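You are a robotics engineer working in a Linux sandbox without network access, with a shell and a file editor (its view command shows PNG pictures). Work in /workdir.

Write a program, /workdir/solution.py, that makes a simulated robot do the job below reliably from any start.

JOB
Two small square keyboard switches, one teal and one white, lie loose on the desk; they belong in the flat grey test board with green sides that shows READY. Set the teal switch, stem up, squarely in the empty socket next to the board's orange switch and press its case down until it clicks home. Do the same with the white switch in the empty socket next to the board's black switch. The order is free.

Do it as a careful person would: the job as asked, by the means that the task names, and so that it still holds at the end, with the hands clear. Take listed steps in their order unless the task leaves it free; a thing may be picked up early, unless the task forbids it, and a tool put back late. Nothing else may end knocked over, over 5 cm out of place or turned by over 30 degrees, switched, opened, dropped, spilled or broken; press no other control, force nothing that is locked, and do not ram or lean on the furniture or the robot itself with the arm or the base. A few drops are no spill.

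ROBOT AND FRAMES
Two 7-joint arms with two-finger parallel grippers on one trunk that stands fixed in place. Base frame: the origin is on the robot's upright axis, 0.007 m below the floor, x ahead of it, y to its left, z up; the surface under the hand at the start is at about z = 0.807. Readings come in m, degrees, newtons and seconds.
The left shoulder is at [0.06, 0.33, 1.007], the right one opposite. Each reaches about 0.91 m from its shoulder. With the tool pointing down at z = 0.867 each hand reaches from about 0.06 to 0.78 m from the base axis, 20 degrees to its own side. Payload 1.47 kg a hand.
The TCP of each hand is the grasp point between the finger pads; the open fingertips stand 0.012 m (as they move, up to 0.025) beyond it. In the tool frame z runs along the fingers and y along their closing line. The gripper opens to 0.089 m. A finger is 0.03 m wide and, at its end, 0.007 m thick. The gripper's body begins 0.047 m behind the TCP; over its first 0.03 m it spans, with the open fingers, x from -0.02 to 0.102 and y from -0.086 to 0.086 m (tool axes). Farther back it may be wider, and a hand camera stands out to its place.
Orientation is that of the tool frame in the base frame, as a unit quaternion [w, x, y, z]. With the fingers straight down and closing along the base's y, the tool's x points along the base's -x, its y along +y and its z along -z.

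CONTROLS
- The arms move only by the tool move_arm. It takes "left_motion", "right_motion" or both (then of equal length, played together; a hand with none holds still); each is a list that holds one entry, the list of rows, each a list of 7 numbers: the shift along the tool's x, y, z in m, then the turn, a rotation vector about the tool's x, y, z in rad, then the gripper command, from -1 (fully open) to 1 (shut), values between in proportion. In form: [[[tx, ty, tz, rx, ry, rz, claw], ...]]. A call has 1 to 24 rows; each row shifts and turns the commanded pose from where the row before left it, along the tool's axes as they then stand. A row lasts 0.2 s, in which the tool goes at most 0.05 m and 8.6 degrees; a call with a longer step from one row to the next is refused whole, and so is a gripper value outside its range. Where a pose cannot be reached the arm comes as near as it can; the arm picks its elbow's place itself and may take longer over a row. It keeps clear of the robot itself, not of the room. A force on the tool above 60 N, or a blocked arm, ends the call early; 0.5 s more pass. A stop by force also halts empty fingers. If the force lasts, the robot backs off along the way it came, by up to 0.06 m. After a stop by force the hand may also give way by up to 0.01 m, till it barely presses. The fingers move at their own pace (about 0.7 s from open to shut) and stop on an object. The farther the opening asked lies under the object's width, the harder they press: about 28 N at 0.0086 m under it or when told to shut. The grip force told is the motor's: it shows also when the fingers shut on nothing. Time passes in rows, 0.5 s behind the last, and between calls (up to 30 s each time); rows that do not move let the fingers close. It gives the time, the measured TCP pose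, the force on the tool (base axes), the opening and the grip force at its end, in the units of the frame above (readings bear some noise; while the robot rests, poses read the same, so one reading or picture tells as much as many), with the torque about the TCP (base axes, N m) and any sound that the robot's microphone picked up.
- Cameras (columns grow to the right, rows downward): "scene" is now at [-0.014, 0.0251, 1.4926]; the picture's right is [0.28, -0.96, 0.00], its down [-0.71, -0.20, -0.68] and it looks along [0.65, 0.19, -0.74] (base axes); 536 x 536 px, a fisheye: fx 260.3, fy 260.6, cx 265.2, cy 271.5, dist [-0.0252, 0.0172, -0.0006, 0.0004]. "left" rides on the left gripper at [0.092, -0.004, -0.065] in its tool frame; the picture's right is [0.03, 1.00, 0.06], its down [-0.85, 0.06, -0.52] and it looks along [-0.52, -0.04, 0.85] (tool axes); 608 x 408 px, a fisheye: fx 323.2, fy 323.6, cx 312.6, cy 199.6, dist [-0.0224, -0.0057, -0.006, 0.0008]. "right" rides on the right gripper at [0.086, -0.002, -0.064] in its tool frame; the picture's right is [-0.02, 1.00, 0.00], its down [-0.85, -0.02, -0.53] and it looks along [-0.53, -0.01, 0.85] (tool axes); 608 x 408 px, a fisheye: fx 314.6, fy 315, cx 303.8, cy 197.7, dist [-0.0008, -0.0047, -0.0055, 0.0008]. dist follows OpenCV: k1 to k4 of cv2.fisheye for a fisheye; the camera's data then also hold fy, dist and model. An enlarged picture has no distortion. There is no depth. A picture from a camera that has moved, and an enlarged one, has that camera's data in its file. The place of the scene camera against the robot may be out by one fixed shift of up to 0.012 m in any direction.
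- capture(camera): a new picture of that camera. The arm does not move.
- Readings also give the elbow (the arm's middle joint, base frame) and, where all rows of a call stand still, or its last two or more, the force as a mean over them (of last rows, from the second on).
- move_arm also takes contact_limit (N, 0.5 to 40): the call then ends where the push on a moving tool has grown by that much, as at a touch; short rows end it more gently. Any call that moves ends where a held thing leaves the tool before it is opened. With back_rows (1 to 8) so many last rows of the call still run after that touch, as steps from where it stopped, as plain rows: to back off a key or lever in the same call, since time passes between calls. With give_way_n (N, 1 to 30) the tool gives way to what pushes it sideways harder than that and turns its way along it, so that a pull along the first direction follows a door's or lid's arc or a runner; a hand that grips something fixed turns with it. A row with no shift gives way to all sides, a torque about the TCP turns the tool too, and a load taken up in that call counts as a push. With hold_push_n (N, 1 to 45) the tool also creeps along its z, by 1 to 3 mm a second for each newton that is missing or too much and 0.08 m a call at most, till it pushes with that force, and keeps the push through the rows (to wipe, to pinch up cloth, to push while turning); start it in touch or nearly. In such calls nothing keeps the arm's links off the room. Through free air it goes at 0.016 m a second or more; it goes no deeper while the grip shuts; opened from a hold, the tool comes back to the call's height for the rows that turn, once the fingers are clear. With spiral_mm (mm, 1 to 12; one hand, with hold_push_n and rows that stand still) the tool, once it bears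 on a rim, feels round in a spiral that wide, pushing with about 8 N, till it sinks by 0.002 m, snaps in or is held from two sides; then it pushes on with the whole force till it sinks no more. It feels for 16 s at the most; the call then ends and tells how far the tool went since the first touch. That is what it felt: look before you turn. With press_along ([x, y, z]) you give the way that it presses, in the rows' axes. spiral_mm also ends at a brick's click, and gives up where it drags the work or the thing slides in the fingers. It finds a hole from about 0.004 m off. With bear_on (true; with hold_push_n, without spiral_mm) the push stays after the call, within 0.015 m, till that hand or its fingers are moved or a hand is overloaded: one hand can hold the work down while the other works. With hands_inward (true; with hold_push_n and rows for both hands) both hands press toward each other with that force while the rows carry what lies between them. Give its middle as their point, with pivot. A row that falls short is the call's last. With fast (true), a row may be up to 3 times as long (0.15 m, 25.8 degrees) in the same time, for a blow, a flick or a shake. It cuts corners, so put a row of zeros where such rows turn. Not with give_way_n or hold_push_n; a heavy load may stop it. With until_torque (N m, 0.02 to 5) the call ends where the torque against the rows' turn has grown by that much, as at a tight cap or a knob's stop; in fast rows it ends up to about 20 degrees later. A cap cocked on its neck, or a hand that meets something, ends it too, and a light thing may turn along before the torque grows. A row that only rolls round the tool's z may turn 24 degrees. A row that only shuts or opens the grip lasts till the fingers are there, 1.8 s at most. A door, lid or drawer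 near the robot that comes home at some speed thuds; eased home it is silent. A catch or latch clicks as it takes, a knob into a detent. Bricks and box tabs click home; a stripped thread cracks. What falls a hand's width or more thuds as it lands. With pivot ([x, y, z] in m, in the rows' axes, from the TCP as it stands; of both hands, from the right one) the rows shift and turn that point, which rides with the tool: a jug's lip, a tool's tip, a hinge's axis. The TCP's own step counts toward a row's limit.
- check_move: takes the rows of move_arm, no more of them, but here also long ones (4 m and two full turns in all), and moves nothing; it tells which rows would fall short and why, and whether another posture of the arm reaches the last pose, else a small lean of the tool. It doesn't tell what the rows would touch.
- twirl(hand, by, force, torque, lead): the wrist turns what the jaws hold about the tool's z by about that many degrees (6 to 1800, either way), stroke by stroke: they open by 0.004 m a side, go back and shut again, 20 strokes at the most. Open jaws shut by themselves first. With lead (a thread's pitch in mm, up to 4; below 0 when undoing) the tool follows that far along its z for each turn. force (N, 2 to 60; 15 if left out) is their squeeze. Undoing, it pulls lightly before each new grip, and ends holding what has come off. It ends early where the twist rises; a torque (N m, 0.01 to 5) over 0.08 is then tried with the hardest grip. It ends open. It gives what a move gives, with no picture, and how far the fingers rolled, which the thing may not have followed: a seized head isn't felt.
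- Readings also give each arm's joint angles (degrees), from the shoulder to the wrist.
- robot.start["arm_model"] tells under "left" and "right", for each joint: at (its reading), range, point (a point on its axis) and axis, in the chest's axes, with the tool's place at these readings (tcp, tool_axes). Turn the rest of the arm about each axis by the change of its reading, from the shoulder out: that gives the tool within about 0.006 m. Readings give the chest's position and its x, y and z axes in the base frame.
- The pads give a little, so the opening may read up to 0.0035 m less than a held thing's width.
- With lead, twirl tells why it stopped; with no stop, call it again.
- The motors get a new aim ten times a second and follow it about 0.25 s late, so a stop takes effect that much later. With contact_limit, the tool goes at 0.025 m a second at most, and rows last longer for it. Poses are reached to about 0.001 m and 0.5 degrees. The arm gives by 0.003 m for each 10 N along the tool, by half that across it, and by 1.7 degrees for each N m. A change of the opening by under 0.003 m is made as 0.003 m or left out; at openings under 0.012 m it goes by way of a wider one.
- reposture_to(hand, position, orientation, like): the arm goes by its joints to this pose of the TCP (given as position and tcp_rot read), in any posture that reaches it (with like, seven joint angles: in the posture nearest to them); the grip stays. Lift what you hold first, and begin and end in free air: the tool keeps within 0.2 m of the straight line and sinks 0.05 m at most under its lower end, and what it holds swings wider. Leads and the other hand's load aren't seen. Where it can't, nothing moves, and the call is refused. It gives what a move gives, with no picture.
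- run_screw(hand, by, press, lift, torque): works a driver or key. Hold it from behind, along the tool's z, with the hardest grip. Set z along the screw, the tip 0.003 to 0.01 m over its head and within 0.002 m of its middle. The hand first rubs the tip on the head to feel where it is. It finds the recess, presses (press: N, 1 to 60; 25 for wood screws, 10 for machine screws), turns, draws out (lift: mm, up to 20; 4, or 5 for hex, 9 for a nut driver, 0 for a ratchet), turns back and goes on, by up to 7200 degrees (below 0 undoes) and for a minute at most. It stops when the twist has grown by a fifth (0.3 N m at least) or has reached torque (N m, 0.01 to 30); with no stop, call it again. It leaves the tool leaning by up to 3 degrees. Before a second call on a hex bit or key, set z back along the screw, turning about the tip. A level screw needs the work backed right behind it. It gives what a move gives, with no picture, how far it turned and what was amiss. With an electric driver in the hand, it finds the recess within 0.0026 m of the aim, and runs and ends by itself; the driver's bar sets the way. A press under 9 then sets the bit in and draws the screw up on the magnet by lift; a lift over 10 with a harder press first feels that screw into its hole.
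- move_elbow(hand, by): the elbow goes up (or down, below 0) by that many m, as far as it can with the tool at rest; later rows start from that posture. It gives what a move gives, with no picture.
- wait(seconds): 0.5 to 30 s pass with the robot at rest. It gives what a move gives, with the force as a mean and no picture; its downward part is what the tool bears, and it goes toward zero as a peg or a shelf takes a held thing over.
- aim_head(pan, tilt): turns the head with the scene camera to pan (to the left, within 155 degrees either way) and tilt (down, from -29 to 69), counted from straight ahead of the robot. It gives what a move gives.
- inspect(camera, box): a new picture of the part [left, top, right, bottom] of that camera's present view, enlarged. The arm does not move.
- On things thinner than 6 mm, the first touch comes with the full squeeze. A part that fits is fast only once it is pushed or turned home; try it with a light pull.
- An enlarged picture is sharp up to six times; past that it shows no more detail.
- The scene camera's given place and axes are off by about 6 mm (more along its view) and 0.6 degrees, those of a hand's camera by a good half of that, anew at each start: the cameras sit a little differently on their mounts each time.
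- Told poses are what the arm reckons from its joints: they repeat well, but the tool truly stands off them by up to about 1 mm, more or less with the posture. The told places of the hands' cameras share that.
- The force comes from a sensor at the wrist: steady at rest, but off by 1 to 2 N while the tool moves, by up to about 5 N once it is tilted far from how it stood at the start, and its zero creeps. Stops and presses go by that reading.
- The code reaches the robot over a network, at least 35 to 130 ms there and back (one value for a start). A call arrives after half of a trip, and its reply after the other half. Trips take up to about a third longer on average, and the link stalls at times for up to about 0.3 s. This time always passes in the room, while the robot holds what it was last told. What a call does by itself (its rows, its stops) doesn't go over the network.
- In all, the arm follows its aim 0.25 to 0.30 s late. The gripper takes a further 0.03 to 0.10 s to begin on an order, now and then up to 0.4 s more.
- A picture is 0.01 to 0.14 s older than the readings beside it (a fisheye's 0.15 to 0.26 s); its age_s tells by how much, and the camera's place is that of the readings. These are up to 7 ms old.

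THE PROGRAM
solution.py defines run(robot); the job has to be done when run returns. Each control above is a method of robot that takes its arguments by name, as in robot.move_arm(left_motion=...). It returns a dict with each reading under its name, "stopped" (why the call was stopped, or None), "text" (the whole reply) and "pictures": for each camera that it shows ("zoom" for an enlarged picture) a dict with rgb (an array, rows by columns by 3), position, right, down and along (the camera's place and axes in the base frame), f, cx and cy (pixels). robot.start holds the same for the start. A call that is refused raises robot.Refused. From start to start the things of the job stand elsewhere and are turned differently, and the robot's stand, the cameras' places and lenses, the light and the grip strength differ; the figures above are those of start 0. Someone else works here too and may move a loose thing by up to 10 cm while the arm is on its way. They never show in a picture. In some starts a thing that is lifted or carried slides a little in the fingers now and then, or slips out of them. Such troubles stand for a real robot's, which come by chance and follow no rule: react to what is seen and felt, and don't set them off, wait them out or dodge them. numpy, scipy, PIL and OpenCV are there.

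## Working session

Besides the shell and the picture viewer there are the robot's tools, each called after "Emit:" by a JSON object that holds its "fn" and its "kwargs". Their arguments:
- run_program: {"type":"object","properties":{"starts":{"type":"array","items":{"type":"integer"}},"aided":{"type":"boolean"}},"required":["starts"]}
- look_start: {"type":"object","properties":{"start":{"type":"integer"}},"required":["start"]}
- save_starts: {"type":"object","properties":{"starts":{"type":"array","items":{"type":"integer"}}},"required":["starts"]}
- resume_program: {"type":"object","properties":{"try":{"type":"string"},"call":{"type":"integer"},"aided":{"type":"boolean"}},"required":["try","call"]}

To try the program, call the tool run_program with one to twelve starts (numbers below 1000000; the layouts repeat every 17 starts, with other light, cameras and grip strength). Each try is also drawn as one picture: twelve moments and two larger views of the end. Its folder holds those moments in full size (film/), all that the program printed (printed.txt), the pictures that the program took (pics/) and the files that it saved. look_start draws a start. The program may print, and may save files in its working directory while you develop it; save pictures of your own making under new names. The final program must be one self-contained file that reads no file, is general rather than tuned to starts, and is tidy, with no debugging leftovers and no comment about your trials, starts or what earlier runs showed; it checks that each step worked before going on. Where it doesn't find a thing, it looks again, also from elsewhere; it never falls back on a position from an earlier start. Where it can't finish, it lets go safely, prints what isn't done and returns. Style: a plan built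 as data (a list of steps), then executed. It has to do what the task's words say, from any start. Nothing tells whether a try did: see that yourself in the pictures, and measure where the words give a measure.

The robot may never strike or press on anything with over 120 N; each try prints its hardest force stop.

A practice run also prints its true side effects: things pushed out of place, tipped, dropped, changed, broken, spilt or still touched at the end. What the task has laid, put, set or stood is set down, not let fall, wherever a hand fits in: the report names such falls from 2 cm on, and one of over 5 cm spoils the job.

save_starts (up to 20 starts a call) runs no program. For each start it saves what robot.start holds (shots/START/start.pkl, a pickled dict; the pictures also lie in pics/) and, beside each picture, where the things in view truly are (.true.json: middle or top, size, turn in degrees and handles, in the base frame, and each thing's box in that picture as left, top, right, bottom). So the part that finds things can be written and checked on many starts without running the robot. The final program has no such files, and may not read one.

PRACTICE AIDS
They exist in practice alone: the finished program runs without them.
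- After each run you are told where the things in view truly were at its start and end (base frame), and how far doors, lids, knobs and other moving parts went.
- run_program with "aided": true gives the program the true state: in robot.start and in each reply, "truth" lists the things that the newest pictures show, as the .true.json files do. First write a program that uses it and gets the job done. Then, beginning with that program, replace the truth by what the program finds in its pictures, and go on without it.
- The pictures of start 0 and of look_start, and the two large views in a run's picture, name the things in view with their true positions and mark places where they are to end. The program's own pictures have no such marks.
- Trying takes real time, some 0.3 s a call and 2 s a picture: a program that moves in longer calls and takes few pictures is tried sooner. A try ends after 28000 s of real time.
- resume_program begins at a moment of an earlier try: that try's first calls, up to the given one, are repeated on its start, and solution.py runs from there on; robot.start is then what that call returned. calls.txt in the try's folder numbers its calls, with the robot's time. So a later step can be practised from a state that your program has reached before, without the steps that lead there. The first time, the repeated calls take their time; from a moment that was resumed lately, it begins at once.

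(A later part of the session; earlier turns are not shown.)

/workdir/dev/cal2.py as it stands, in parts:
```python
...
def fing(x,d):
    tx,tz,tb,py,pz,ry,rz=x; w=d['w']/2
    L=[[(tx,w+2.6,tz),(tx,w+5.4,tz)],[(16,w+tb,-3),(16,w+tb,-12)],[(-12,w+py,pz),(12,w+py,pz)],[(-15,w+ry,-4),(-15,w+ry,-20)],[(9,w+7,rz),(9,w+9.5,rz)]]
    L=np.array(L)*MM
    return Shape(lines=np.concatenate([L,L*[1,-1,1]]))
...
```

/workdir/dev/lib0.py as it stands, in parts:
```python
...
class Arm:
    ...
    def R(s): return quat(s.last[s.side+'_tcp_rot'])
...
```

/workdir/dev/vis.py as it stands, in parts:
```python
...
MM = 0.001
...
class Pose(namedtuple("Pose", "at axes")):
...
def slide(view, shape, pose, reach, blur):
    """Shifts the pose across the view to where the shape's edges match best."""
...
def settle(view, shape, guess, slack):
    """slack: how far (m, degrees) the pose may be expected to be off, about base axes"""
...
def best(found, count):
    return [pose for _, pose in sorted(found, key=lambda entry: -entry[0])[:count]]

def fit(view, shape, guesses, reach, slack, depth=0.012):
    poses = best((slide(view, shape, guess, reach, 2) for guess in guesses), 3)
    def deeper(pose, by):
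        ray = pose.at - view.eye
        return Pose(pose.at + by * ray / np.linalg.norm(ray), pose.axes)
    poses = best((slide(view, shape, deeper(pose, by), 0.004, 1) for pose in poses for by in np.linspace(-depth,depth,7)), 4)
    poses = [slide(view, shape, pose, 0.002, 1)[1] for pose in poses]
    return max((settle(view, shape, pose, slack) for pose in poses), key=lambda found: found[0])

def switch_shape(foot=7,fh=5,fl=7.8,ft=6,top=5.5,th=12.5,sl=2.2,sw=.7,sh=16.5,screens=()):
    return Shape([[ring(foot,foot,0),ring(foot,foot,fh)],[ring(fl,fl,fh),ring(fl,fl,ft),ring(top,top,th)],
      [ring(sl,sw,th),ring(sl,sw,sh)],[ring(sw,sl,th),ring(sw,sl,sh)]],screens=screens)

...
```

```bash
cd /workdir && cat dev/lib0.py && cat dev/cal2.py && cat solution.py | tail -80 && cat dev/dbg.py
```

```text
import numpy as np, pickle
from scipy.spatial.transform import Rotation as Rot
def quat(q): return Rot.from_quat([q[1],q[2],q[3],q[0]]).as_matrix()
DOWN=np.diag([-1.,1,-1])
def Rz(d): return Rot.from_euler('z',d,degrees=True).as_matrix()
def down(yaw,pitch=0): return Rz(yaw)@DOWN@Rot.from_euler('y',pitch,degrees=True).as_matrix()
class Arm:
    def __init__(s,robot,side):
        s.robot=robot; s.side=side; s.last=robot.start; s.claw=-1; s.n=0
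    @property
    def p(s): return np.array(s.last[s.side+'_position'])
    @property
    def R(s): return quat(s.last[s.side+'_tcp_rot'])
    def show(s,tag=''):
        r=s.last;h=s.side
        print(tag,r['time'],r[h+'_position'],r[h+'_tcp_rot'],'F',r[h+'_ft_force'],'T',r[h+'_wrist_torque'],'w',r[h+'_grip_width'],r[h+'_grip_force'],r['stopped'])
    def rows(s,rows,**k):
        s.last=s.robot.move_arm(**{s.side+'_motion':[[list(map(float,r)) for r in rows]]},**k); return s.last
    def go(s,p,R=None,claw=None,step=0.04,**k):
        if claw is not None: s.claw=claw
        R0=s.R;p0=s.p
        if R is None: R=R0
        rv=Rot.from_matrix(R0.T@R).as_rotvec()
        n=max(1,int(np.ceil(max(np.linalg.norm(p-p0)/step,np.degrees(np.linalg.norm(rv))/8))))
        rows=[]
        for i in range(n):
            Ri=R0@Rot.from_rotvec(rv*i/n).as_matrix()
            rows.append([*(Ri.T@(p-p0)/n),*(rv/n),s.claw])
        for i in range(0,n,24): s.rows(rows[i:i+24],**k)
        return s.last
def dump(name,r): pickle.dump(r,open(name+'.pkl','wb'))
def project(pic,P):
    d=np.atleast_2d(P)-pic['position']
    x,y,z=d@pic['right'],d@pic['down'],d@pic['along']
    if pic.get('model')=='fisheye':
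        r=np.hypot(x,y)+1e-12;t=np.arctan2(r,z);k=pic['dist']
        s=t*(1+k[0]*t**2+k[1]*t**4+k[2]*t**6+k[3]*t**8)/r
    else: s=1/z
    return np.stack([pic['cx']+pic['f']*x*s,pic['cy']+pic.get('fy',pic['f'])*y*s],-1)
def zoom(a,P,half,name):
    c=a.robot.capture(camera=a.side); dump('c'+name,c); pic=c['pictures'][a.side]
    u,v=project(pic,P)[0]; u=np.clip(u,half,608-half); v=np.clip(v,half,408-half)
    r=a.robot.inspect(camera=a.side,box=[int(u-half),int(v-half),int(u+half),int(v+half)])
    dump(name,r)
    print(name,[(t['centre'],t.get('yaw'),t.get('tilt'),t.get('foot_top_z')) for t in c.get('truth',[]) if t['name']=='hot-swap switch' and np.linalg.norm(t['centre']-P)<0.03])
    return r
def claw(w): return 1-2*w/0.0887
class Arm2(Arm):
    def __init__(s,robot,side):
        super().__init__(robot,side); s.cp=s.p; s.cR=s.R
    def go(s,p,R=None,claw=None,step=0.04,**k):
        if claw is not None: s.claw=claw
        R0=s.cR;p0=s.cp
        if R is None: R=R0
        rv=Rot.from_matrix(R0.T@R).as_rotvec()
        n=max(1,int(np.ceil(max(np.linalg.norm(p-p0)/step,np.degrees(np.linalg.norm(rv))/8))))
        rows=[]
        for i in range(n):
            Ri=R0@Rot.from_rotvec(rv*i/n).as_matrix()
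            rows.append([*(Ri.T@(p-p0)/n),*(rv/n),s.claw])
        for i in range(0,n,24): s.rows(rows[i:i+24],**k)
        s.cp=np.array(p,float); s.cR=R
        if s.last['stopped']:
            d=(p-p0)/(np.linalg.norm(p-p0)+1e-9); s.cp=p0+d*(d@(s.p-p0))
        return s.last
    def show(s,tag=''):
        r=s.last;h=s.side
        print(tag,r['time'],r[h+'_position'],'err',((s.p-s.cp)*1000).round(1),Rot.from_matrix(s.cR.T@s.R).as_rotvec(degrees=True).round(1),'F',r[h+'_ft_force'],'w',r[h+'_grip_width'],r[h+'_grip_force'],(r['stopped'] or '')[:20],r.get('heard',''))
import sys; sys.path.insert(0,'dev')
from vis import *
from lib0 import quat
import pickle,glob,time
from scipy.optimize import least_squares
np.set_printoptions(suppress=True,precision=3,linewidth=170)
SW=switch_shape(7,4.95,7.8,5.96,5.5,12.46,2.15,.7,16.44)
def bundle(make,dims,data,slack,prior,its=3):
    dims=np.array(dims,float); n=len(dims); d0=dims.copy()
    for it in range(its):
        obs=[]; ims=[]
        for d in data:
            S=make(dims,d)
            if it==0: q,d['pose']=fit(d['v'],S,d['guess'],d.get('reach',0.015),slack)
            else: q,d['pose']=settle(d['v'],S,Pose(d['pose'].at,d['guess'][0].axes),slack)
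            if it==its-1: print(d['f'],round(q,2),d['guess'][0].inner(d['pose'].at)*1000,Rotation.from_matrix(d['guess'][0].axes.T@d['pose'].axes).as_rotvec(degrees=True))
            obs.append(d['v'].obs); ims.append(draw(d['v'],[(S,d['pose'])],f'{q:.2f}'))
        def res(x):
            out=[(x[:n]-d0)*0.3]; cache={}
            for i,(d,o) in enumerate(zip(data,obs)):
                key=d.get('key')
                if key not in cache: cache[key]=make(x[:n],d).lines
                L=cache[key]
                c=x[n+6*i:n+6+6*i]; p=Pose(d['pose'].at+c[:3]*MM,Rotation.from_rotvec(c[3:],degrees=True).as_matrix()@d['pose'].axes)
                k=o[0][:,0].astype(int); t=o[0][:,1:]
                out.append(((d['v'].project(p.outer(L[k,0]*(1-t)+L[k,1]*t))*o[1]).sum(1)-o[2])*np.sqrt(o[3]))
                out.append(Rotation.from_matrix(d['guess'][0].axes.T@p.axes).as_rotvec(degrees=True)/0.3)
                out.append((p.at-d['guess'][0].at)/prior); d['new']=p
            return np.concatenate(out)
        s=least_squares(res,np.r_[dims,np.zeros(6*len(data))],max_nfev=6); dims=s.x[:n]; res(s.x); print(dims,s.fun.std())
        for d in data: d['pose']=d['new']
    return ims
def sock(x,d):
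    h,dep,seat=x; 
    walls=[[ring(4,20,-5,x=s*(h+4)),ring(4,20,0,x=s*(h+4))] for s in(-1,1)]+[[ring(20,4,-5,y=s*(h+4)),ring(20,4,0,y=s*(h+4))] for s in(-1,1)]
    if d['key']: 
        sol=[[ring(7,7,0),ring(7,7,4.95)],[ring(7.8,7.8,4.95),ring(7.8,7.8,5.96),ring(5.5,5.5,12.46)],[ring(2.15,.7,12.46),ring(2.15,.7,16.44)],[ring(.7,2.15,12.46),ring(.7,2.15,16.44)]]
        return Shape([[r-seat*MM*Z for r in s] for s in sol],lines=loop(ring(h,h,0)),screens=walls)
    return Shape(lines=loop(ring(h,h,0))+loop(ring(h,h,-dep)),screens=walls)
data=[]
for f in sorted(glob.glob('runs/009*/*_s[012].pkl')):
    r=pickle.load(open(f,'rb')); v=View(r['pictures']['zoom']); ray=(r['P']-v.eye)/np.linalg.norm(r['P']-v.eye)
    data.append(dict(f=f,v=v,key='s1.' in f,guess=[Pose(r['P']-.003*Z,turn(Z,r['board']['yaw']))]))
ims=bundle(sock,[8.4,4,3.5],data,np.array([.01,.01,.01,.5,.5,2]),1)
def fing(x,d):
    tx,tz,tb,py,pz,ry,rz=x; w=d['w']/2
    L=[[(tx,w+2.6,tz),(tx,w+5.4,tz)],[(16,w+tb,-3),(16,w+tb,-12)],[(-12,w+py,pz),(12,w+py,pz)],[(-15,w+ry,-4),(-15,w+ry,-20)],[(9,w+7,rz),(9,w+9.5,rz)]]
    L=np.array(L)*MM
    return Shape(lines=np.concatenate([L,L*[1,-1,1]]))
data=[]
for f in sorted(glob.glob('runs/009*/*_fing*.pkl')):
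    r=pickle.load(open(f,'rb')); side='left' if 'left' in f else 'right'
    v=View(r['pictures']['zoom']); P=np.array(r['sw'][int(f[-5])]['centre'])-[0,0,.0082]
    q,pose=fit(v,SW,[Pose(P,turn(Z,y)) for y in range(0,90,5)],0.015,np.array([.01,.01,.01,.5,.5,10]))
    v=View(r['pictures']['zoom'],P-pose.at); l=r['last']; T=Pose(np.array(l[side+'_position']),quat(l[side+'_tcp_rot']))
    data.append(dict(f=f,v=v,w=l[side+'_grip_width']*1000,key=l[side+'_grip_width'],guess=[Pose(T.outer([0,0,.024]),T.axes)],reach=.0015))
ims2=bundle(fing,[15.4,-.6,6,0,-1,0,-8],data,np.array([.002,.002,.002,.3,.3,.3]),.0005,4)
sheet(ims[:3]+ims2[::2][:6])
        R0=s.R;p0=s.p
        if R is None: R=R0
        rv=Rot.from_matrix(R0.T@R).as_rotvec()
        n=max(1,int(np.ceil(max(np.linalg.norm(p-p0)/step,np.degrees(np.linalg.norm(rv))/8))))
        rows=[]
        for i in range(n):
            Ri=R0@Rot.from_rotvec(rv*i/n).as_matrix()
            rows.append([*(Ri.T@(p-p0)/n),*(rv/n),s.claw])
        for i in range(0,n,24): s.rows(rows[i:i+24],**k)
        return s.last
def dump(name,r): pickle.dump(r,open(name+'.pkl','wb'))
def project(pic,P):
    d=np.atleast_2d(P)-pic['position']
    x,y,z=d@pic['right'],d@pic['down'],d@pic['along']
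    if pic.get('model')=='fisheye':
        r=np.hypot(x,y)+1e-12;t=np.arctan2(r,z);k=pic['dist']
        s=t*(1+k[0]*t**2+k[1]*t**4+k[2]*t**6+k[3]*t**8)/r
    else: s=1/z
    return np.stack([pic['cx']+pic['f']*x*s,pic['cy']+pic.get('fy',pic['f'])*y*s],-1)
def zoom(a,P,half,name):
    c=a.robot.capture(camera=a.side); dump('c'+name,c); pic=c['pictures'][a.side]
    u,v=project(pic,P)[0]; u=np.clip(u,half,608-half); v=np.clip(v,half,408-half)
    r=a.robot.inspect(camera=a.side,box=[int(u-half),int(v-half),int(u+half),int(v+half)])
    dump(name,r)
    print(name,[(t['centre'],t.get('yaw'),t.get('tilt'),t.get('foot_top_z')) for t in c.get('truth',[]) if t['name']=='hot-swap switch' and np.linalg.norm(t['centre']-P)<0.03])
    return r
def claw(w): return 1-2*w/0.0887
class Arm2(Arm):
    def __init__(s,robot,side):
        super().__init__(robot,side); s.cp=s.p; s.cR=s.R
    def go(s,p,R=None,claw=None,step=0.04,**k):
        if claw is not None: s.claw=claw
        R0=s.cR;p0=s.cp
        if R is None: R=R0
        rv=Rot.from_matrix(R0.T@R).as_rotvec()
        n=max(1,int(np.ceil(max(np.linalg.norm(p-p0)/step,np.degrees(np.linalg.norm(rv))/8))))
        rows=[]
        for i in range(n):
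            Ri=R0@Rot.from_rotvec(rv*i/n).as_matrix()
            rows.append([*(Ri.T@(p-p0)/n),*(rv/n),s.claw])
        for i in range(0,n,24): s.rows(rows[i:i+24],**k)
        s.cp=np.array(p,float); s.cR=R
        if s.last['stopped']:
            d=(p-p0)/(np.linalg.norm(p-p0)+1e-9); s.cp=p0+d*(d@(s.p-p0))
        return s.last
    def show(s,tag=''):
        r=s.last;h=s.side
        print(tag,r['time'],r[h+'_position'],'err',((s.p-s.cp)*1000).round(1),Rot.from_matrix(s.cR.T@s.R).as_rotvec(degrees=True).round(1),'F',r[h+'_ft_force'],'w',r[h+'_grip_width'],r[h+'_grip_force'],(r['stopped'] or '')[:20],r.get('heard',''))
def run(robot):
    T=robot.start['truth']
    b=[t for t in T if t['name']=='hot-swap board'][0]
    board=np.array(b['centre'])+[0,0,0.01]; B=Rz(b['yaw']); yaw=(b['yaw']+45)%90-45
    arms={s:Arm2(robot,s) for s in ['left','right']}
    park={'left':np.array([0.3,0.4,1.08]),'right':np.array([0.27,-0.3,1.08])}
    arms['left'].go(park['left'])
    for side in ['right','left']:
        a=arms[side]
        a.go(np.array([board[0]-0.02,board[1]+0.1,board[2]+0.2]),down(0),claw(0.0887)); a.go(a.cp)
        c=robot.capture(camera=side); dump(side+'_survey',c); pic=c['pictures'][side]
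        sw=[t for t in c['truth'] if t['name']=='hot-swap switch' and t['centre'][2]<board[2]]
        def z(P,half,name):
            q=dict(pic); M=a.R@R0.T
            for k in ['right','down','along']: q[k]=M@pic[k]
            q['position']=a.p+M@(pic['position']-p0)
            u,v=project(q,P)[0]; u=np.clip(u,half,608-half); v=np.clip(v,half,408-half)
            r=robot.inspect(camera=side,box=[int(u-half),int(v-half),int(u+half),int(v+half)])
            r.update(P=P,last=a.last,board=b,sw=sw); dump(side+'_'+name,r)
        R0=a.R;p0=a.p
        for i,t in enumerate(sw): z(np.array(t['centre']),40,f'far{i}')
        for i,t in enumerate(sw[:2]):
            P=np.array(t['centre']); y=(t['yaw']+45)%90-45
            if np.hypot(P[0]-.06,P[1]-(.33 if side=='left' else -.33))>0.68: continue
            a.go(P+[0,0,0.06],down(y),claw(0.034)); a.go(a.cp)
            z(P,50,f'near{i}')
            z(a.p+a.R@[0.005,0,0.018],90,f'fing{i}')
        for i,x in enumerate([-0.06,-0.02,0.06]):
            s=board+B@[x,0.015,0]
            a.go(s+[0,0,0.06],down(yaw),claw(0.034)); a.go(a.cp)
            z(s+[0,0,0.003],55,f's{i}')
        a.go(a.cp+[0,0,0.15]); a.go(park[side],down(0))
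exec(open('dev/cal2.py').read().split("data=[]\nfor f")[0])
for f in ['runs/009_start12/left_s1.pkl','runs/009_start3/right_s0.pkl']:
    r=pickle.load(open(f,'rb')); v=View(r['pictures']['zoom']); S=sock([8.4,4,3.5],{'key':'s1.' in f})
    g=Pose(r['P']-.003*Z,turn(Z,r['board']['yaw'])); ray=(g.at-v.eye)/np.linalg.norm(g.at-v.eye)
    for k in np.arange(-12,13,2):
        for b in (1,2):
            s,p=slide(v,S,Pose(g.at+ray*k*MM,g.axes),.015,b); print(k,round(s,3),g.inner(p.at)*1000,round(settle(v,S,p,np.array([.01,.01,.01,.5,.5,2]))[0],2),end=' | ')
        print()
    e=v.edge_ways[1]; cv2.imwrite('dev/b.png',cv2.resize(np.hstack([np.uint8(np.clip(128+e[...,i]*200,0,255)) for i in (0,1)]),None,fx=2,fy=2))
f='runs/009_start12/right_fing0.pkl'; side='right'
r=pickle.load(open(f,'rb'))
v=View(r['pictures']['zoom']); P=np.array(r['sw'][int(f[-5])]['centre'])-[0,0,.0082]
q,pose=fit(v,SW,[Pose(P,turn(Z,y)) for y in range(0,90,5)],0.015,np.array([.01,.01,.01,.5,.5,10])); print(q,(pose.at-P)*1000)
v=View(r['pictures']['zoom'],P-pose.at); l=r['last']; T=Pose(np.array(l[side+'_position']),quat(l[side+'_tcp_rot'])); print(l[side+'_grip_width'])
e=T.inner(v.eye)
for n,a,b in [('tipout',(707,819),(1090,779)),('tipin',(750,815),(1050,783)),('pad',(767,824),(1035,796)),('rear',(799,975),(1040,940)),('rear2',(778,1215),(1090,1200)),('ribj',(680,925),(1120,875)),('ribo',(651,927),(1159,873))]:
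    for px in (a,b):
        d=T.axes.T@v.axes@np.r_[(np.array(px)-608-v.centre)/v.focal,1]
        print(n,*[(e+d*(x*MM-e[0])/d[0])*1000 for x in ((15,10) if 'rear' not in n else (-15,-13))])
```

```bash
cd /workdir && cat dev/mont.py; python3 dev/mont.py runs/009_start12 right_fing0 left_fing0 left_near0 left_s0 left_s1 left_far0; ls runs/007_start0 runs/008_start0
```

```text
import pickle,numpy as np,sys
from PIL import Image
D=sys.argv[1]+'/'
def L(n):
    p=pickle.load(open(D+n+'.pkl','rb'))['pictures']; im=list(p.values())[0]['rgb']
    o=np.zeros((608,608,3),np.uint8); o[:im.shape[0],:im.shape[1]]=im; return o
ims=[L(n) for n in sys.argv[2:]]
while len(ims)%3: ims.append(ims[0]*0)
Image.fromarray(np.vstack([np.hstack(ims[i:i+3]) for i in range(0,len(ims),3)])).save('dev/a.png')
runs/007_start0:
after.pkl
cafter.pkl
calls.txt
clift.pkl
cnear.pkl
cover.pkl
cpre.pkl
cpressed.pkl
cshut.pkl
ctouch.pkl
film
film.png
lift.pkl
near.pkl
over.pkl
pics
pre.pkl
pressed.pkl
printed.txt
shut.pkl
solution.py
touch.pkl

runs/008_start0:
after.pkl
cafter.pkl
calls.txt
cpush.pkl
crim.pkl
cspiral.pkl
film
film.png
pics
printed.txt
push.pkl
rim.pkl
solution.py
spiral.pkl
```

View /workdir/dev/a.png

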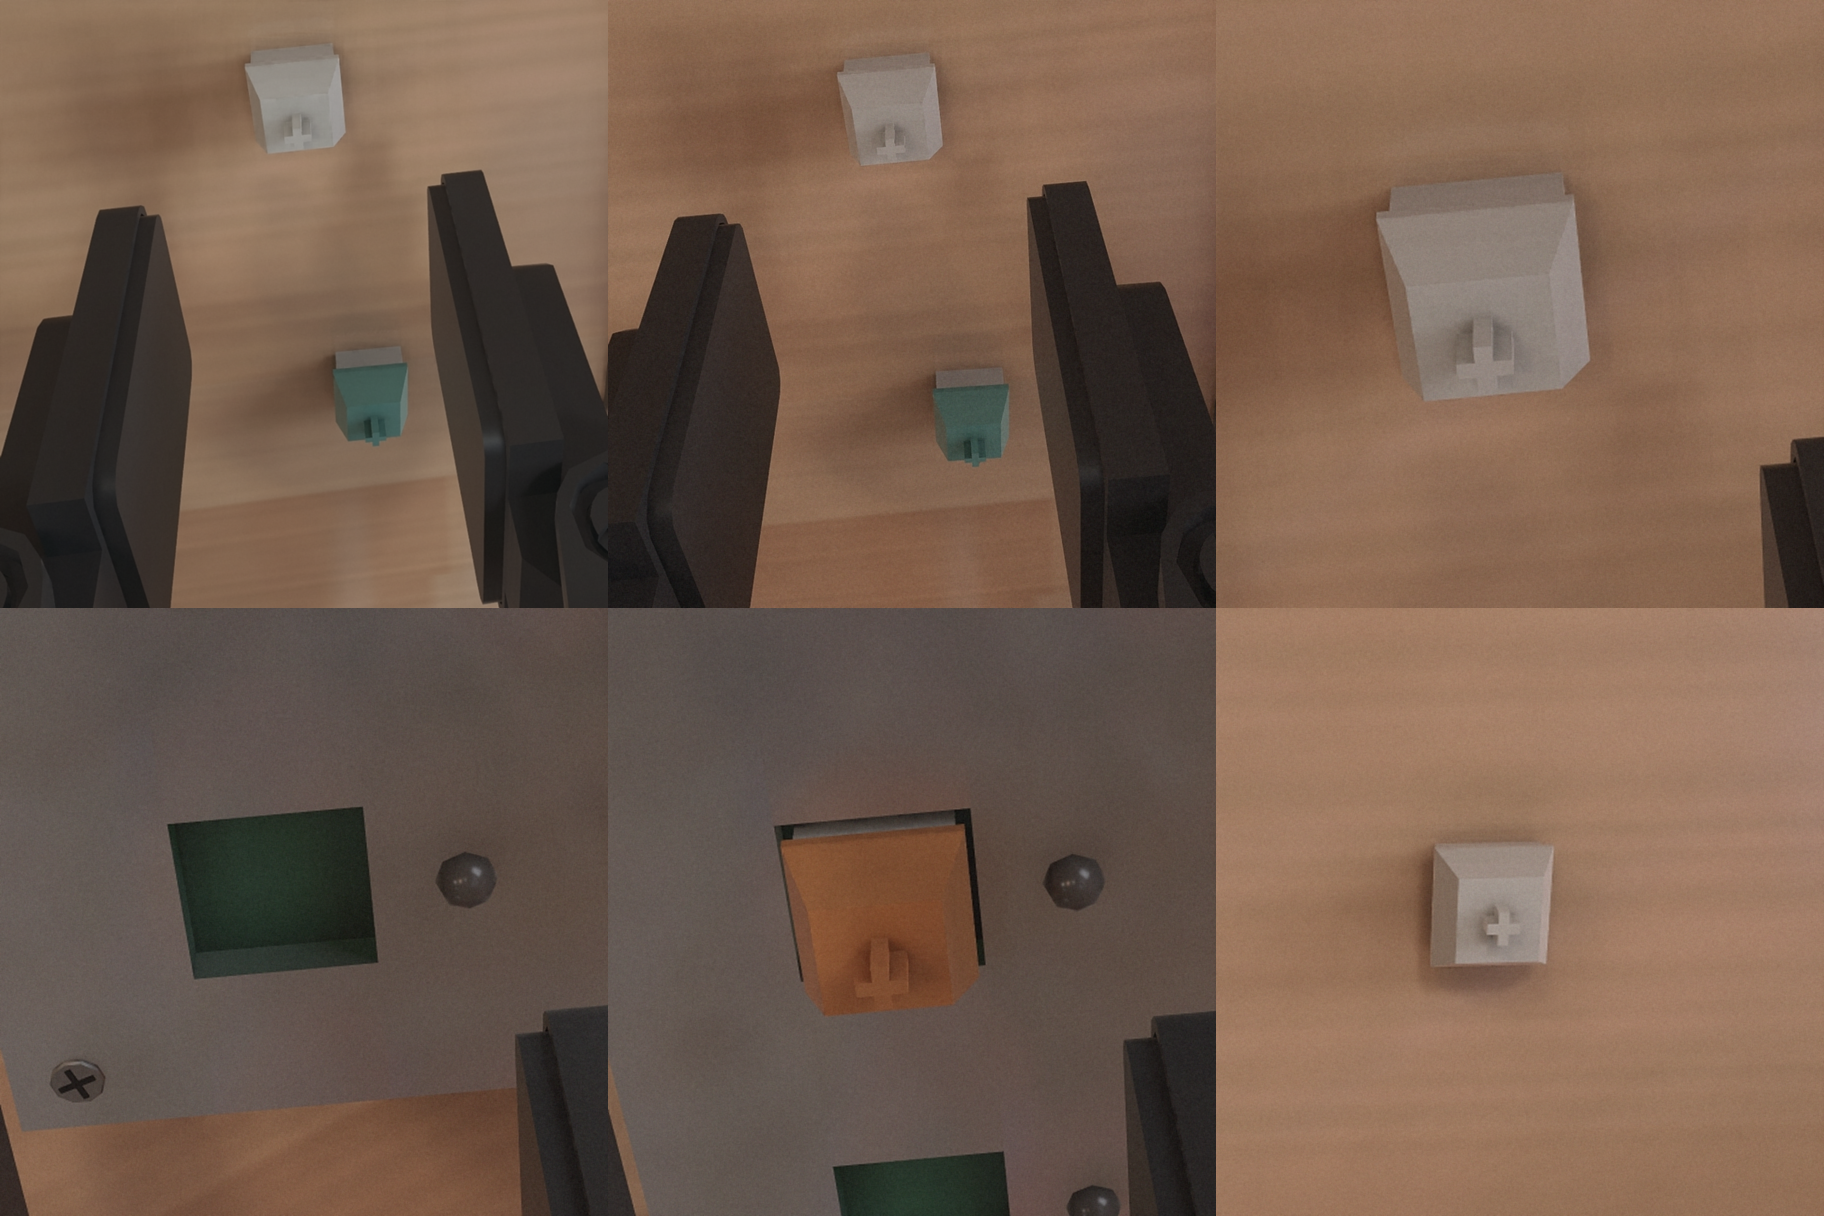

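```bash
cd /workdir && python3 - <<'E'
s=open('dev/vis.py').read()
a=s.index("def fit(view"); b=s.index("def switch_shape")
s=s[:a]+'''def fit(view, shape, guesses, reach, slack, depth=0.010):
    def deeper(pose, by):
        ray = pose.at - view.eye
        return Pose(pose.at + by * ray / np.linalg.norm(ray), pose.axes)
    poses = best((slide(view, shape, deeper(guess, by), reach, 1) for guess in guesses for by in np.linspace(-depth,depth,5)), 5)
    return max((settle(view, shape, pose, slack) for pose in poses), key=lambda found: found[0])

'''+s[b:]
open('dev/vis.py','w').write(s)
s=open('dev/cal2.py').read()
s=s.replace("""if it==0: q,d['pose']=fit(d['v'],S,d['guess'],d.get('reach',0.015),slack)
            else: q""","""if it==0: q,d['pose']=fit(d['v'],S,d['guess'],d.get('reach',0.015),slack,d.get('depth',.01))
            q""")
a=s.index("def fing"); b=s.index("    L=np.array(L)*MM")
s=s[:a]+'''def fing(x,d):
    tx,tz,tb,tb2,py,pz,pz2,rx,rx2,rz,fx=x; w=d['w']/2
    L=[[(tx,w+3,tz),(tx,w+6.5,tz)],[(fx,w+tb,-3),(fx,w+tb2,-12)],[(-11,w+py,pz),(11,w+py,pz2)],[(rx,w+py,-4),(rx2,w+py,-24)],[(10,w+9,rz),(10,w+12,rz)]]
'''+s[b:]
s=s.replace("[15.4,-.6,6,0,-1,0,-8]","[14,0,7.2,7.2,0,-.6,-.6,-14,-14,-13,15]").replace("reach=.0015","reach=.0015,depth=.001")
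open('dev/cal2.py','w').write(s)
E
time python3 dev/cal2.py
```

```text
[8.409 3.956 3.483] 0.3728655619265487
[8.411 3.95  3.482] 0.3794328282389819
runs/009_start12/left_s0.pkl 1.0 [5.393 2.826 8.516] [ 0.048 -0.183  0.571]
runs/009_start12/left_s1.pkl 0.91 [5.096 2.8   8.127] [ 0.028 -0.125  0.568]
runs/009_start12/left_s2.pkl 1.0 [5.18  3.276 8.421] [ 0.058 -0.204  0.582]
runs/009_start12/right_s0.pkl 1.0 [-1.971  1.488 -0.336] [-0.451 -0.157  0.165]
runs/009_start12/right_s1.pkl 0.95 [-2.213  1.813 -0.511] [-0.196 -0.069  0.102]
runs/009_start12/right_s2.pkl 1.0 [-1.963  2.041 -0.511] [-0.45  -0.189  0.157]
runs/009_start3/left_s0.pkl 0.99 [-0.141  2.738  0.745] [-0.129  0.578 -0.285]
runs/009_start3/left_s1.pkl 0.94 [0.124 2.702 0.105] [ 0.025  0.335 -0.183]
runs/009_start3/left_s2.pkl 1.0 [0.018 2.576 0.165] [-0.096  0.535 -0.277]
runs/009_start3/right_s0.pkl 0.81 [1.453 4.312 2.155] [-0.111  0.063 -0.115]
runs/009_start3/right_s1.pkl 0.98 [1.26  4.178 2.117] [-0.031 -0.007 -0.099]
runs/009_start3/right_s2.pkl 0.85 [0.968 4.188 2.165] [-0.112  0.184 -0.117]
runs/009_start5/left_s0.pkl 0.85 [-0.041  2.542 -1.306] [-0.072  0.381 -0.386]
runs/009_start5/left_s1.pkl 0.94 [ 0.342  2.23  -1.64 ] [-0.038  0.408 -0.382]
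runs/009_start5/left_s2.pkl 0.9 [-0.36   1.848 -1.081] [-0.287  0.442 -0.452]
runs/009_start5/right_s0.pkl 0.89 [-1.689  1.262  0.304] [-0.08   0.169 -0.084]
runs/009_start5/right_s1.pkl 0.95 [-1.675  0.903 -0.03 ] [-0.243  0.031 -0.125]
runs/009_start5/right_s2.pkl 0.88 [-1.805  0.357  0.017] [-0.043  0.188 -0.051]
runs/009_start9/left_s0.pkl 0.77 [0.276 3.64  0.719] [-0.091 -0.024  0.058]
runs/009_start9/left_s1.pkl 0.95 [0.171 3.682 0.487] [0.072 0.    0.142]
runs/009_start9/left_s2.pkl 0.77 [0.548 3.586 0.808] [ 0.018 -0.012  0.121]
runs/009_start9/right_s0.pkl 0.89 [-4.576  4.865  6.182] [-0.334 -0.059 -0.079]
runs/009_start9/right_s1.pkl 0.95 [-4.78   4.942  6.291] [-0.093 -0.083  0.03 ]
runs/009_start9/right_s2.pkl 0.89 [-4.745  4.682  6.176] [-0.251 -0.048 -0.039]
[8.412 3.949 3.481] 0.38060522314947515
[ 16.742  -2.922   6.345   6.35   -0.436  -2.6    -2.57  -12.096 -12.067 -12.762  17.451] 0.3323904461646517
[ 17.549  -3.84    6.234   6.278  -0.472  -2.829  -2.763 -11.957 -11.991 -12.747  17.701] 0.37435053341342384
[ 17.734  -4.066   6.167   6.233  -0.51   -3.043  -2.954 -11.739 -11.788 -12.751  17.856] 0.38323133560242223
runs/009_start12/left_fing0.pkl 0.97 [-0.978 -0.039  0.513] [ 0.093  0.124 -0.363]
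runs/009_start12/left_fing1.pkl 0.98 [-0.029 -0.023  0.135] [ 0.091  0.143 -0.239]
runs/009_start12/right_fing0.pkl 0.98 [-0.573 -0.006  0.526] [-0.319  0.19   0.095]
runs/009_start12/right_fing1.pkl 0.98 [ 0.252 -0.293 -0.089] [-0.337  0.15   0.069]
runs/009_start3/left_fing0.pkl 0.98 [ 0.285  0.04  -0.485] [ 0.39  -0.028  0.25 ]
runs/009_start3/left_fing1.pkl 0.98 [ 0.623 -0.135 -0.533] [ 0.474 -0.041  0.276]
runs/009_start3/right_fing0.pkl 0.97 [ 0.505  0.264 -0.514] [-0.082 -0.166  0.043]
runs/009_start5/left_fing0.pkl 0.96 [-0.97  -0.563  0.018] [0.244 0.36  0.001]
runs/009_start5/left_fing1.pkl 0.96 [-0.886 -0.518 -0.051] [ 0.263  0.395 -0.093]
runs/009_start5/right_fing0.pkl 0.97 [-0.133 -0.253  0.38 ] [ 0.122  0.133 -0.297]
runs/009_start9/left_fing0.pkl 0.94 [ 0.404  0.252 -0.106] [ 0.003 -0.364 -0.219]
runs/009_start9/left_fing1.pkl 0.94 [ 1.331 -0.172 -0.557] [-0.015 -0.437 -0.1  ]
runs/009_start9/right_fing0.pkl 0.98 [-0.621  0.136  0.398] [ 0.115 -0.197 -0.109]
runs/009_start9/right_fing1.pkl 0.99 [ 0.305 -0.02   0.158] [ 0.103 -0.199 -0.077]
[ 17.816  -4.163   6.145   6.213  -0.527  -3.138  -3.037 -11.626 -11.695 -12.75   17.92 ] 0.3803692702478513
real	0m20.743s
user	0m25.320s
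sys	0m0.216s
```

View /workdir/dev/a.png

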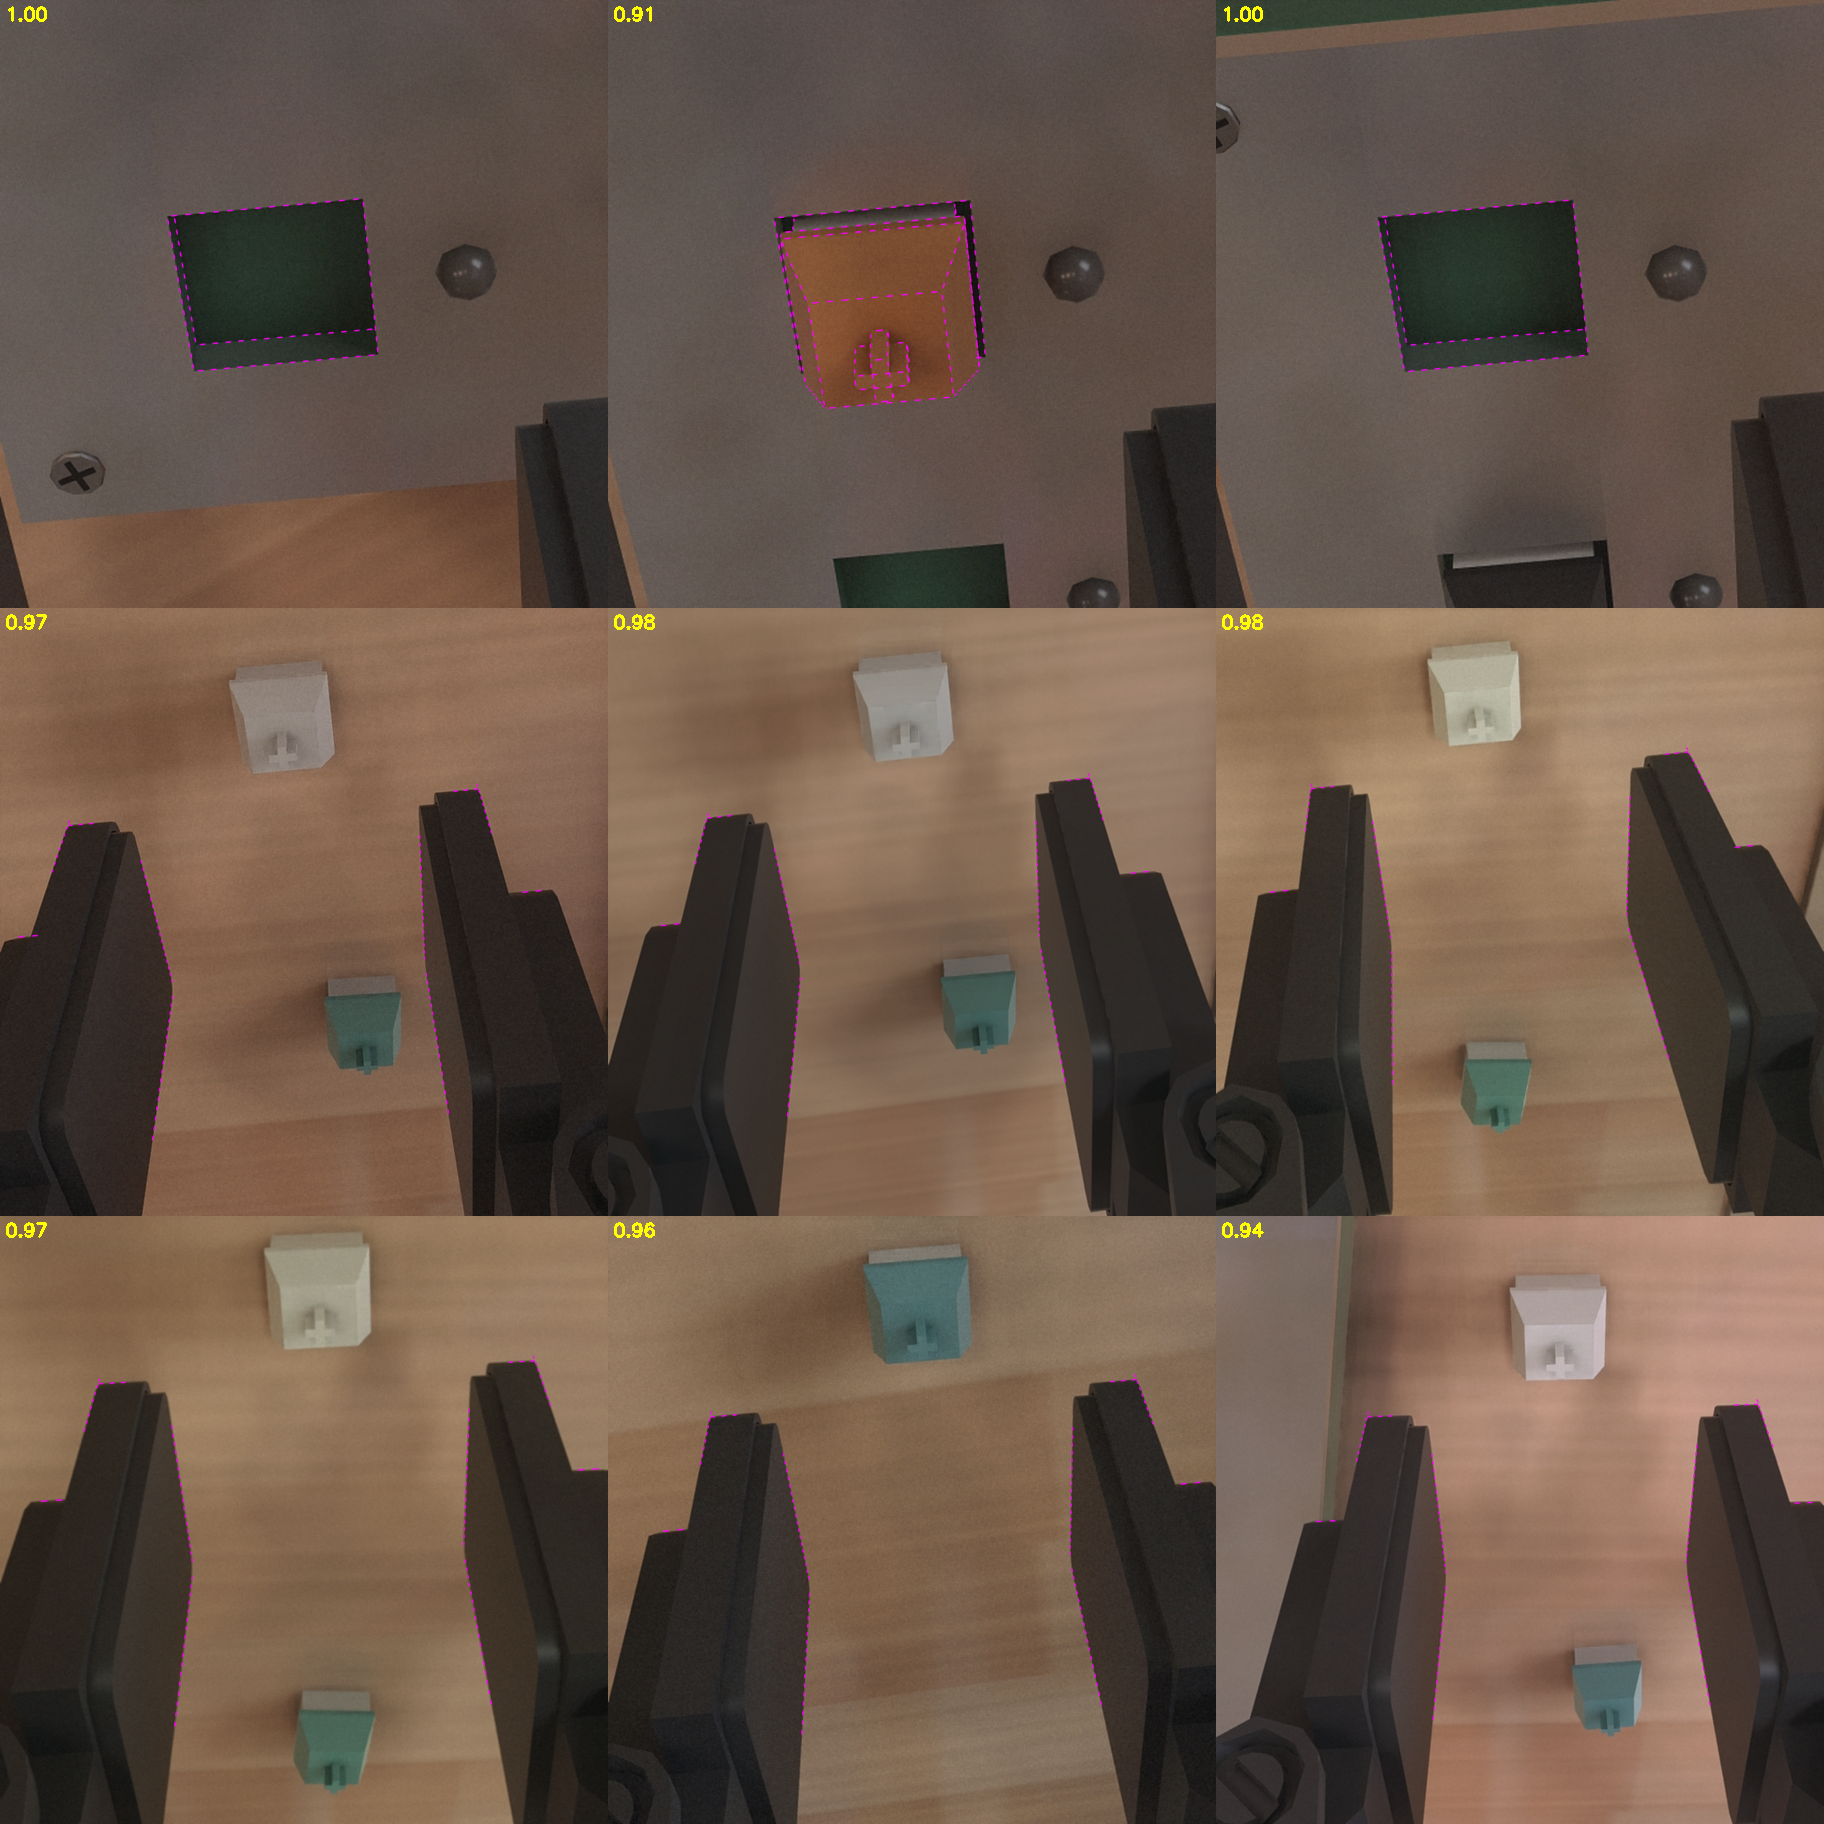

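```bash
cd /workdir && python3 - <<'E'
import pickle,numpy as np
np.set_printoptions(suppress=True,precision=6,linewidth=170)
r=pickle.load(open('runs/007_start0/over.pkl','rb'))
print({k:v for k,v in r.items() if k not in('pictures','truth')})
print({k:v for k,v in r['pictures']['zoom'].items() if k!='rgb'})
for t in r.get('truth',[]): print(t)
r=pickle.load(open('runs/007_start0/cover.pkl','rb'))
print({k:v for k,v in r['pictures']['left'].items() if k!='rgb'}, r.keys())
np.set_printoptions(precision=3)
import json,glob
for s in range(17):
    T=json.load(open(glob.glob(f'shots/{s}/pics/*scene.true.json')[0]))
    T=T if isinstance(T,list) else T.get('things',T)
    b=[t for t in T if t['name']=='hot-swap board'][0]; y=np.radians(b['yaw']); R=np.array([[np.cos(y),-np.sin(y)],[np.sin(y),np.cos(y)]])
    so=[np.array(b['centre'][:2])+R@[x,.015] for x in(-.06,.06)]
    print(s,round(b['yaw']),*so,[round(float(np.hypot(*(p-[.06,.33]))),3) for p in so],[np.array(t['centre'][:2]) for t in T if t['name']=='hot-swap switch' and t['centre'][2]<b['centre'][2]+.01])
print([(t['name'],np.array(t.get('centre',t.get('top'))),t.get('size')) for t in T])
E
python3 dev/mont.py runs/007_start0 pre over near touch after cover
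```

```text
{'stopped': None, 'text': '4.64 times; it has an f, cx and cy of its own', '4.64 times; it has an f, cx and cy of its own': ''}
{'position': array([ 0.2093, -0.0126,  0.9408]), 'right': array([-0.6555,  0.752 , -0.0697]), 'down': array([0.6211, 0.5893, 0.5166]), 'along': array([ 0.4294,  0.2953, -0.8534]), 'f': 1500.4, 'cx': 209.3, 'cy': -43.8, 'age_s': 0.209}
{'name': 'hot-swap board', 'centre': [0.328, 0.012, 0.817], 'size': [0.17, 0.085, 0.02], 'yaw': 129.0, 'tilt': 0, 'foot_top_z': [0.807, 0.827]}
{'name': 'hot-swap switch', 'centre': [0.279, 0.049, 0.855], 'size': [0.015, 0.015, 0.016], 'yaw': -51.0, 'tilt': 0, 'foot_top_z': [0.847, 0.863]}
{'name': 'hot-swap switch', 'centre': [0.304, 0.018, 0.831], 'size': [0.015, 0.015, 0.016], 'yaw': 129.0, 'tilt': 0, 'foot_top_z': [0.823, 0.84]}
{'name': 'hot-swap board test button', 'centre': [0.31, 0.075, 0.829], 'handles': [[0.31, 0.075, 0.831]], 'moves': 'slides', 'axis': [0.0, 0.0, -1.0], 'now': -0.0, 'shut_open': [0.0, 0.002]}
{'name': 'hot-swap switch', 'centre': [0.33, -0.013, 0.831], 'size': [0.015, 0.015, 0.016], 'yaw': 129.0, 'tilt': 0, 'foot_top_z': [0.823, 0.84]}
{'name': 'desk up button', 'centre': [0.26, -0.058, 0.744], 'handles': [[0.258, -0.059, 0.744]], 'moves': 'slides', 'axis': [0.99, 0.12, 0.0], 'now': -0.0, 'shut_open': [0.0, 0.002]}
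{'name': 'desk down button', 'centre': [0.264, -0.087, 0.744], 'handles': [[0.261, -0.087, 0.744]], 'moves': 'slides', 'axis': [0.99, 0.12, 0.0], 'now': -0.0, 'shut_open': [0.0, 0.002]}
{'name': 'desk sitting height button', 'centre': [0.267, -0.116, 0.744], 'handles': [[0.265, -0.116, 0.744]], 'moves': 'slides', 'axis': [0.99, 0.12, 0.0], 'now': -0.0, 'shut_open': [0.0, 0.002]}
{'name': 'desk standing height button', 'centre': [0.271, -0.145, 0.744], 'handles': [[0.268, -0.145, 0.744]], 'moves': 'slides', 'axis': [0.99, 0.12, 0.0], 'now': -0.0, 'shut_open': [0.0, 0.002]}
{'name': 'hot-swap switch', 'centre': [0.499, 0.18, 0.815], 'size': [0.015, 0.015, 0.016], 'yaw': -84.0, 'tilt': 0, 'foot_top_z': [0.807, 0.823]}
{'name': 'computer glass door', 'centre': [0.563, -0.368, 0.932], 'handles': [[0.562, -0.479, 0.932]], 'moves': 'turns', 'axis': [0.0, 0.0, -1.0], 'pivot': [0.547, -0.247, 0.907], 'now': 0.0, 'shut_open': [0.0, 100.0]}
{'name': 'computer power button', 'centre': [0.582, -0.509, 1.067], 'handles': [[0.58, -0.509, 1.067]], 'moves': 'slides', 'axis': [0.99, 0.12, 0.0], 'now': -0.0, 'shut_open': [0.0, 0.002]}
{'name': 'mouse', 'centre': [0.534, 0.405, 0.83], 'size': [0.093, 0.119, 0.04], 'yaw': -95.0, 'tilt': 0, 'foot_top_z': [0.81, 0.85]}
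{'name': 'mouse scroll wheel', 'centre': [0.563, 0.396, 0.837], 'moves': 'turns', 'axis': [-0.09, -1.0, 0.0], 'pivot': [0.563, 0.396, 0.837], 'now': 0.0, 'shut_open': [0.0, 360.0]}
{'position': array([ 0.2093, -0.0126,  0.9408]), 'right': array([-0.6556,  0.752 , -0.0697]), 'down': array([0.6211, 0.5894, 0.5165]), 'along': array([ 0.4294,  0.2953, -0.8535]), 'f': 323.2, 'cx': 312.6, 'cy': 199.6, 'fy': 323.6, 'dist': array([-0.0224, -0.0057, -0.006 ,  0.0008]), 'model': 'fisheye', 'age_s': 0.229} dict_keys(['stopped', 'text', 'taken', 'truth', 'pictures'])
0 129 [ 0.354 -0.044] [0.279 0.049] [0.476, 0.356] [array([0.499, 0.18 ]), array([0.405, 0.168])]
1 -71 [0.426 0.002] [ 0.465 -0.112] [0.491, 0.599] [array([0.526, 0.12 ]), array([0.636, 0.139])]
2 -102 [0.348 0.109] [ 0.323 -0.009] [0.363, 0.429] []
3 105 [ 0.487 -0.093] [0.456 0.023] [0.601, 0.501] [array([0.44 , 0.146]), array([0.55 , 0.163])]
4 71 [ 0.398 -0.067] [0.437 0.047] [0.521, 0.472] []
5 34 [ 0.366 -0.063] [0.465 0.004] [0.498, 0.52] [array([0.427, 0.133]), array([0.536, 0.16 ])]
6 -72 [0.378 0.001] [ 0.415 -0.113] [0.458, 0.568] [array([0.404, 0.127]), array([0.502, 0.142])]
7 -34 [ 0.407 -0.014] [ 0.506 -0.081] [0.488, 0.607] [array([0.429, 0.128]), array([0.523, 0.137])]
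8 -16 [ 0.384 -0.112] [ 0.5   -0.145] [0.548, 0.647] [array([0.439, 0.128]), array([0.532, 0.132])]
9 -8 [0.435 0.037] [0.554 0.021] [0.476, 0.583] [array([0.478, 0.094]), array([0.577, 0.109])]
10 119 [ 0.416 -0.109] [ 0.358 -0.004] [0.565, 0.447] [array([0.45 , 0.149]), array([0.544, 0.151])]
11 -1 [ 0.36  -0.112] [ 0.48  -0.114] [0.534, 0.611] [array([0.462, 0.107]), array([0.546, 0.104])]
12 147 [ 0.506 -0.128] [ 0.406 -0.063] [0.64, 0.523] [array([0.439, 0.067]), array([0.517, 0.07 ])]
13 55 [ 0.499 -0.159] [ 0.568 -0.06 ] [0.657, 0.641] [array([0.626, 0.092]), array([0.742, 0.097])]
14 74 [ 0.591 -0.146] [ 0.624 -0.03 ] [0.713, 0.669] [array([0.606, 0.109]), array([0.7 , 0.09])]
15 53 [ 0.385 -0.079] [0.457 0.017] [0.522, 0.506] [array([0.451, 0.137]), array([0.542, 0.135])]
16 55 [ 0.445 -0.039] [0.514 0.06 ] [0.533, 0.528] [array([0.414, 0.183]), array([0.527, 0.186])]
[('hot-swap board', array([0.492, 0.002, 0.808]), [0.17, 0.085, 0.02]), ('hot-swap switch', array([ 0.469, -0.006,  0.823]), [0.015, 0.015, 0.016]), ('hot-swap switch', array([0.492, 0.027, 0.823]), [0.015, 0.015, 0.016]), ('hot-swap board test button', array([0.547, 0.036, 0.82 ]), None), ('hot-swap switch', array([0.414, 0.183, 0.806]), [0.015, 0.015, 0.016]), ('hot-swap switch', array([0.527, 0.186, 0.806]), [0.015, 0.015, 0.016]), ('computer glass door', array([ 0.575, -0.348,  0.923]), None), ('mouse', array([0.552, 0.425, 0.821]), [0.093, 0.119, 0.04]), ('mouse scroll wheel', array([0.581, 0.415, 0.828]), None), ('desk keyboard second control key', array([0.525, 0.569, 0.827]), None), ('monitor power button', array([0.786, 0.37 , 1.009]), None), ('keycap box', array([0.835, 0.069, 0.852]), [0.2, 0.17, 0.108]), ('mini radio tuning dial', array([0.81 , 0.268, 1.009]), None), ('desk keyboard menu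 key', array([0.522, 0.593, 0.827]), None), ('desk keyboard second shift key', array([0.542, 0.586, 0.827]), None), ('desk keyboard enter key', array([0.561, 0.584, 0.827]), None)]
```

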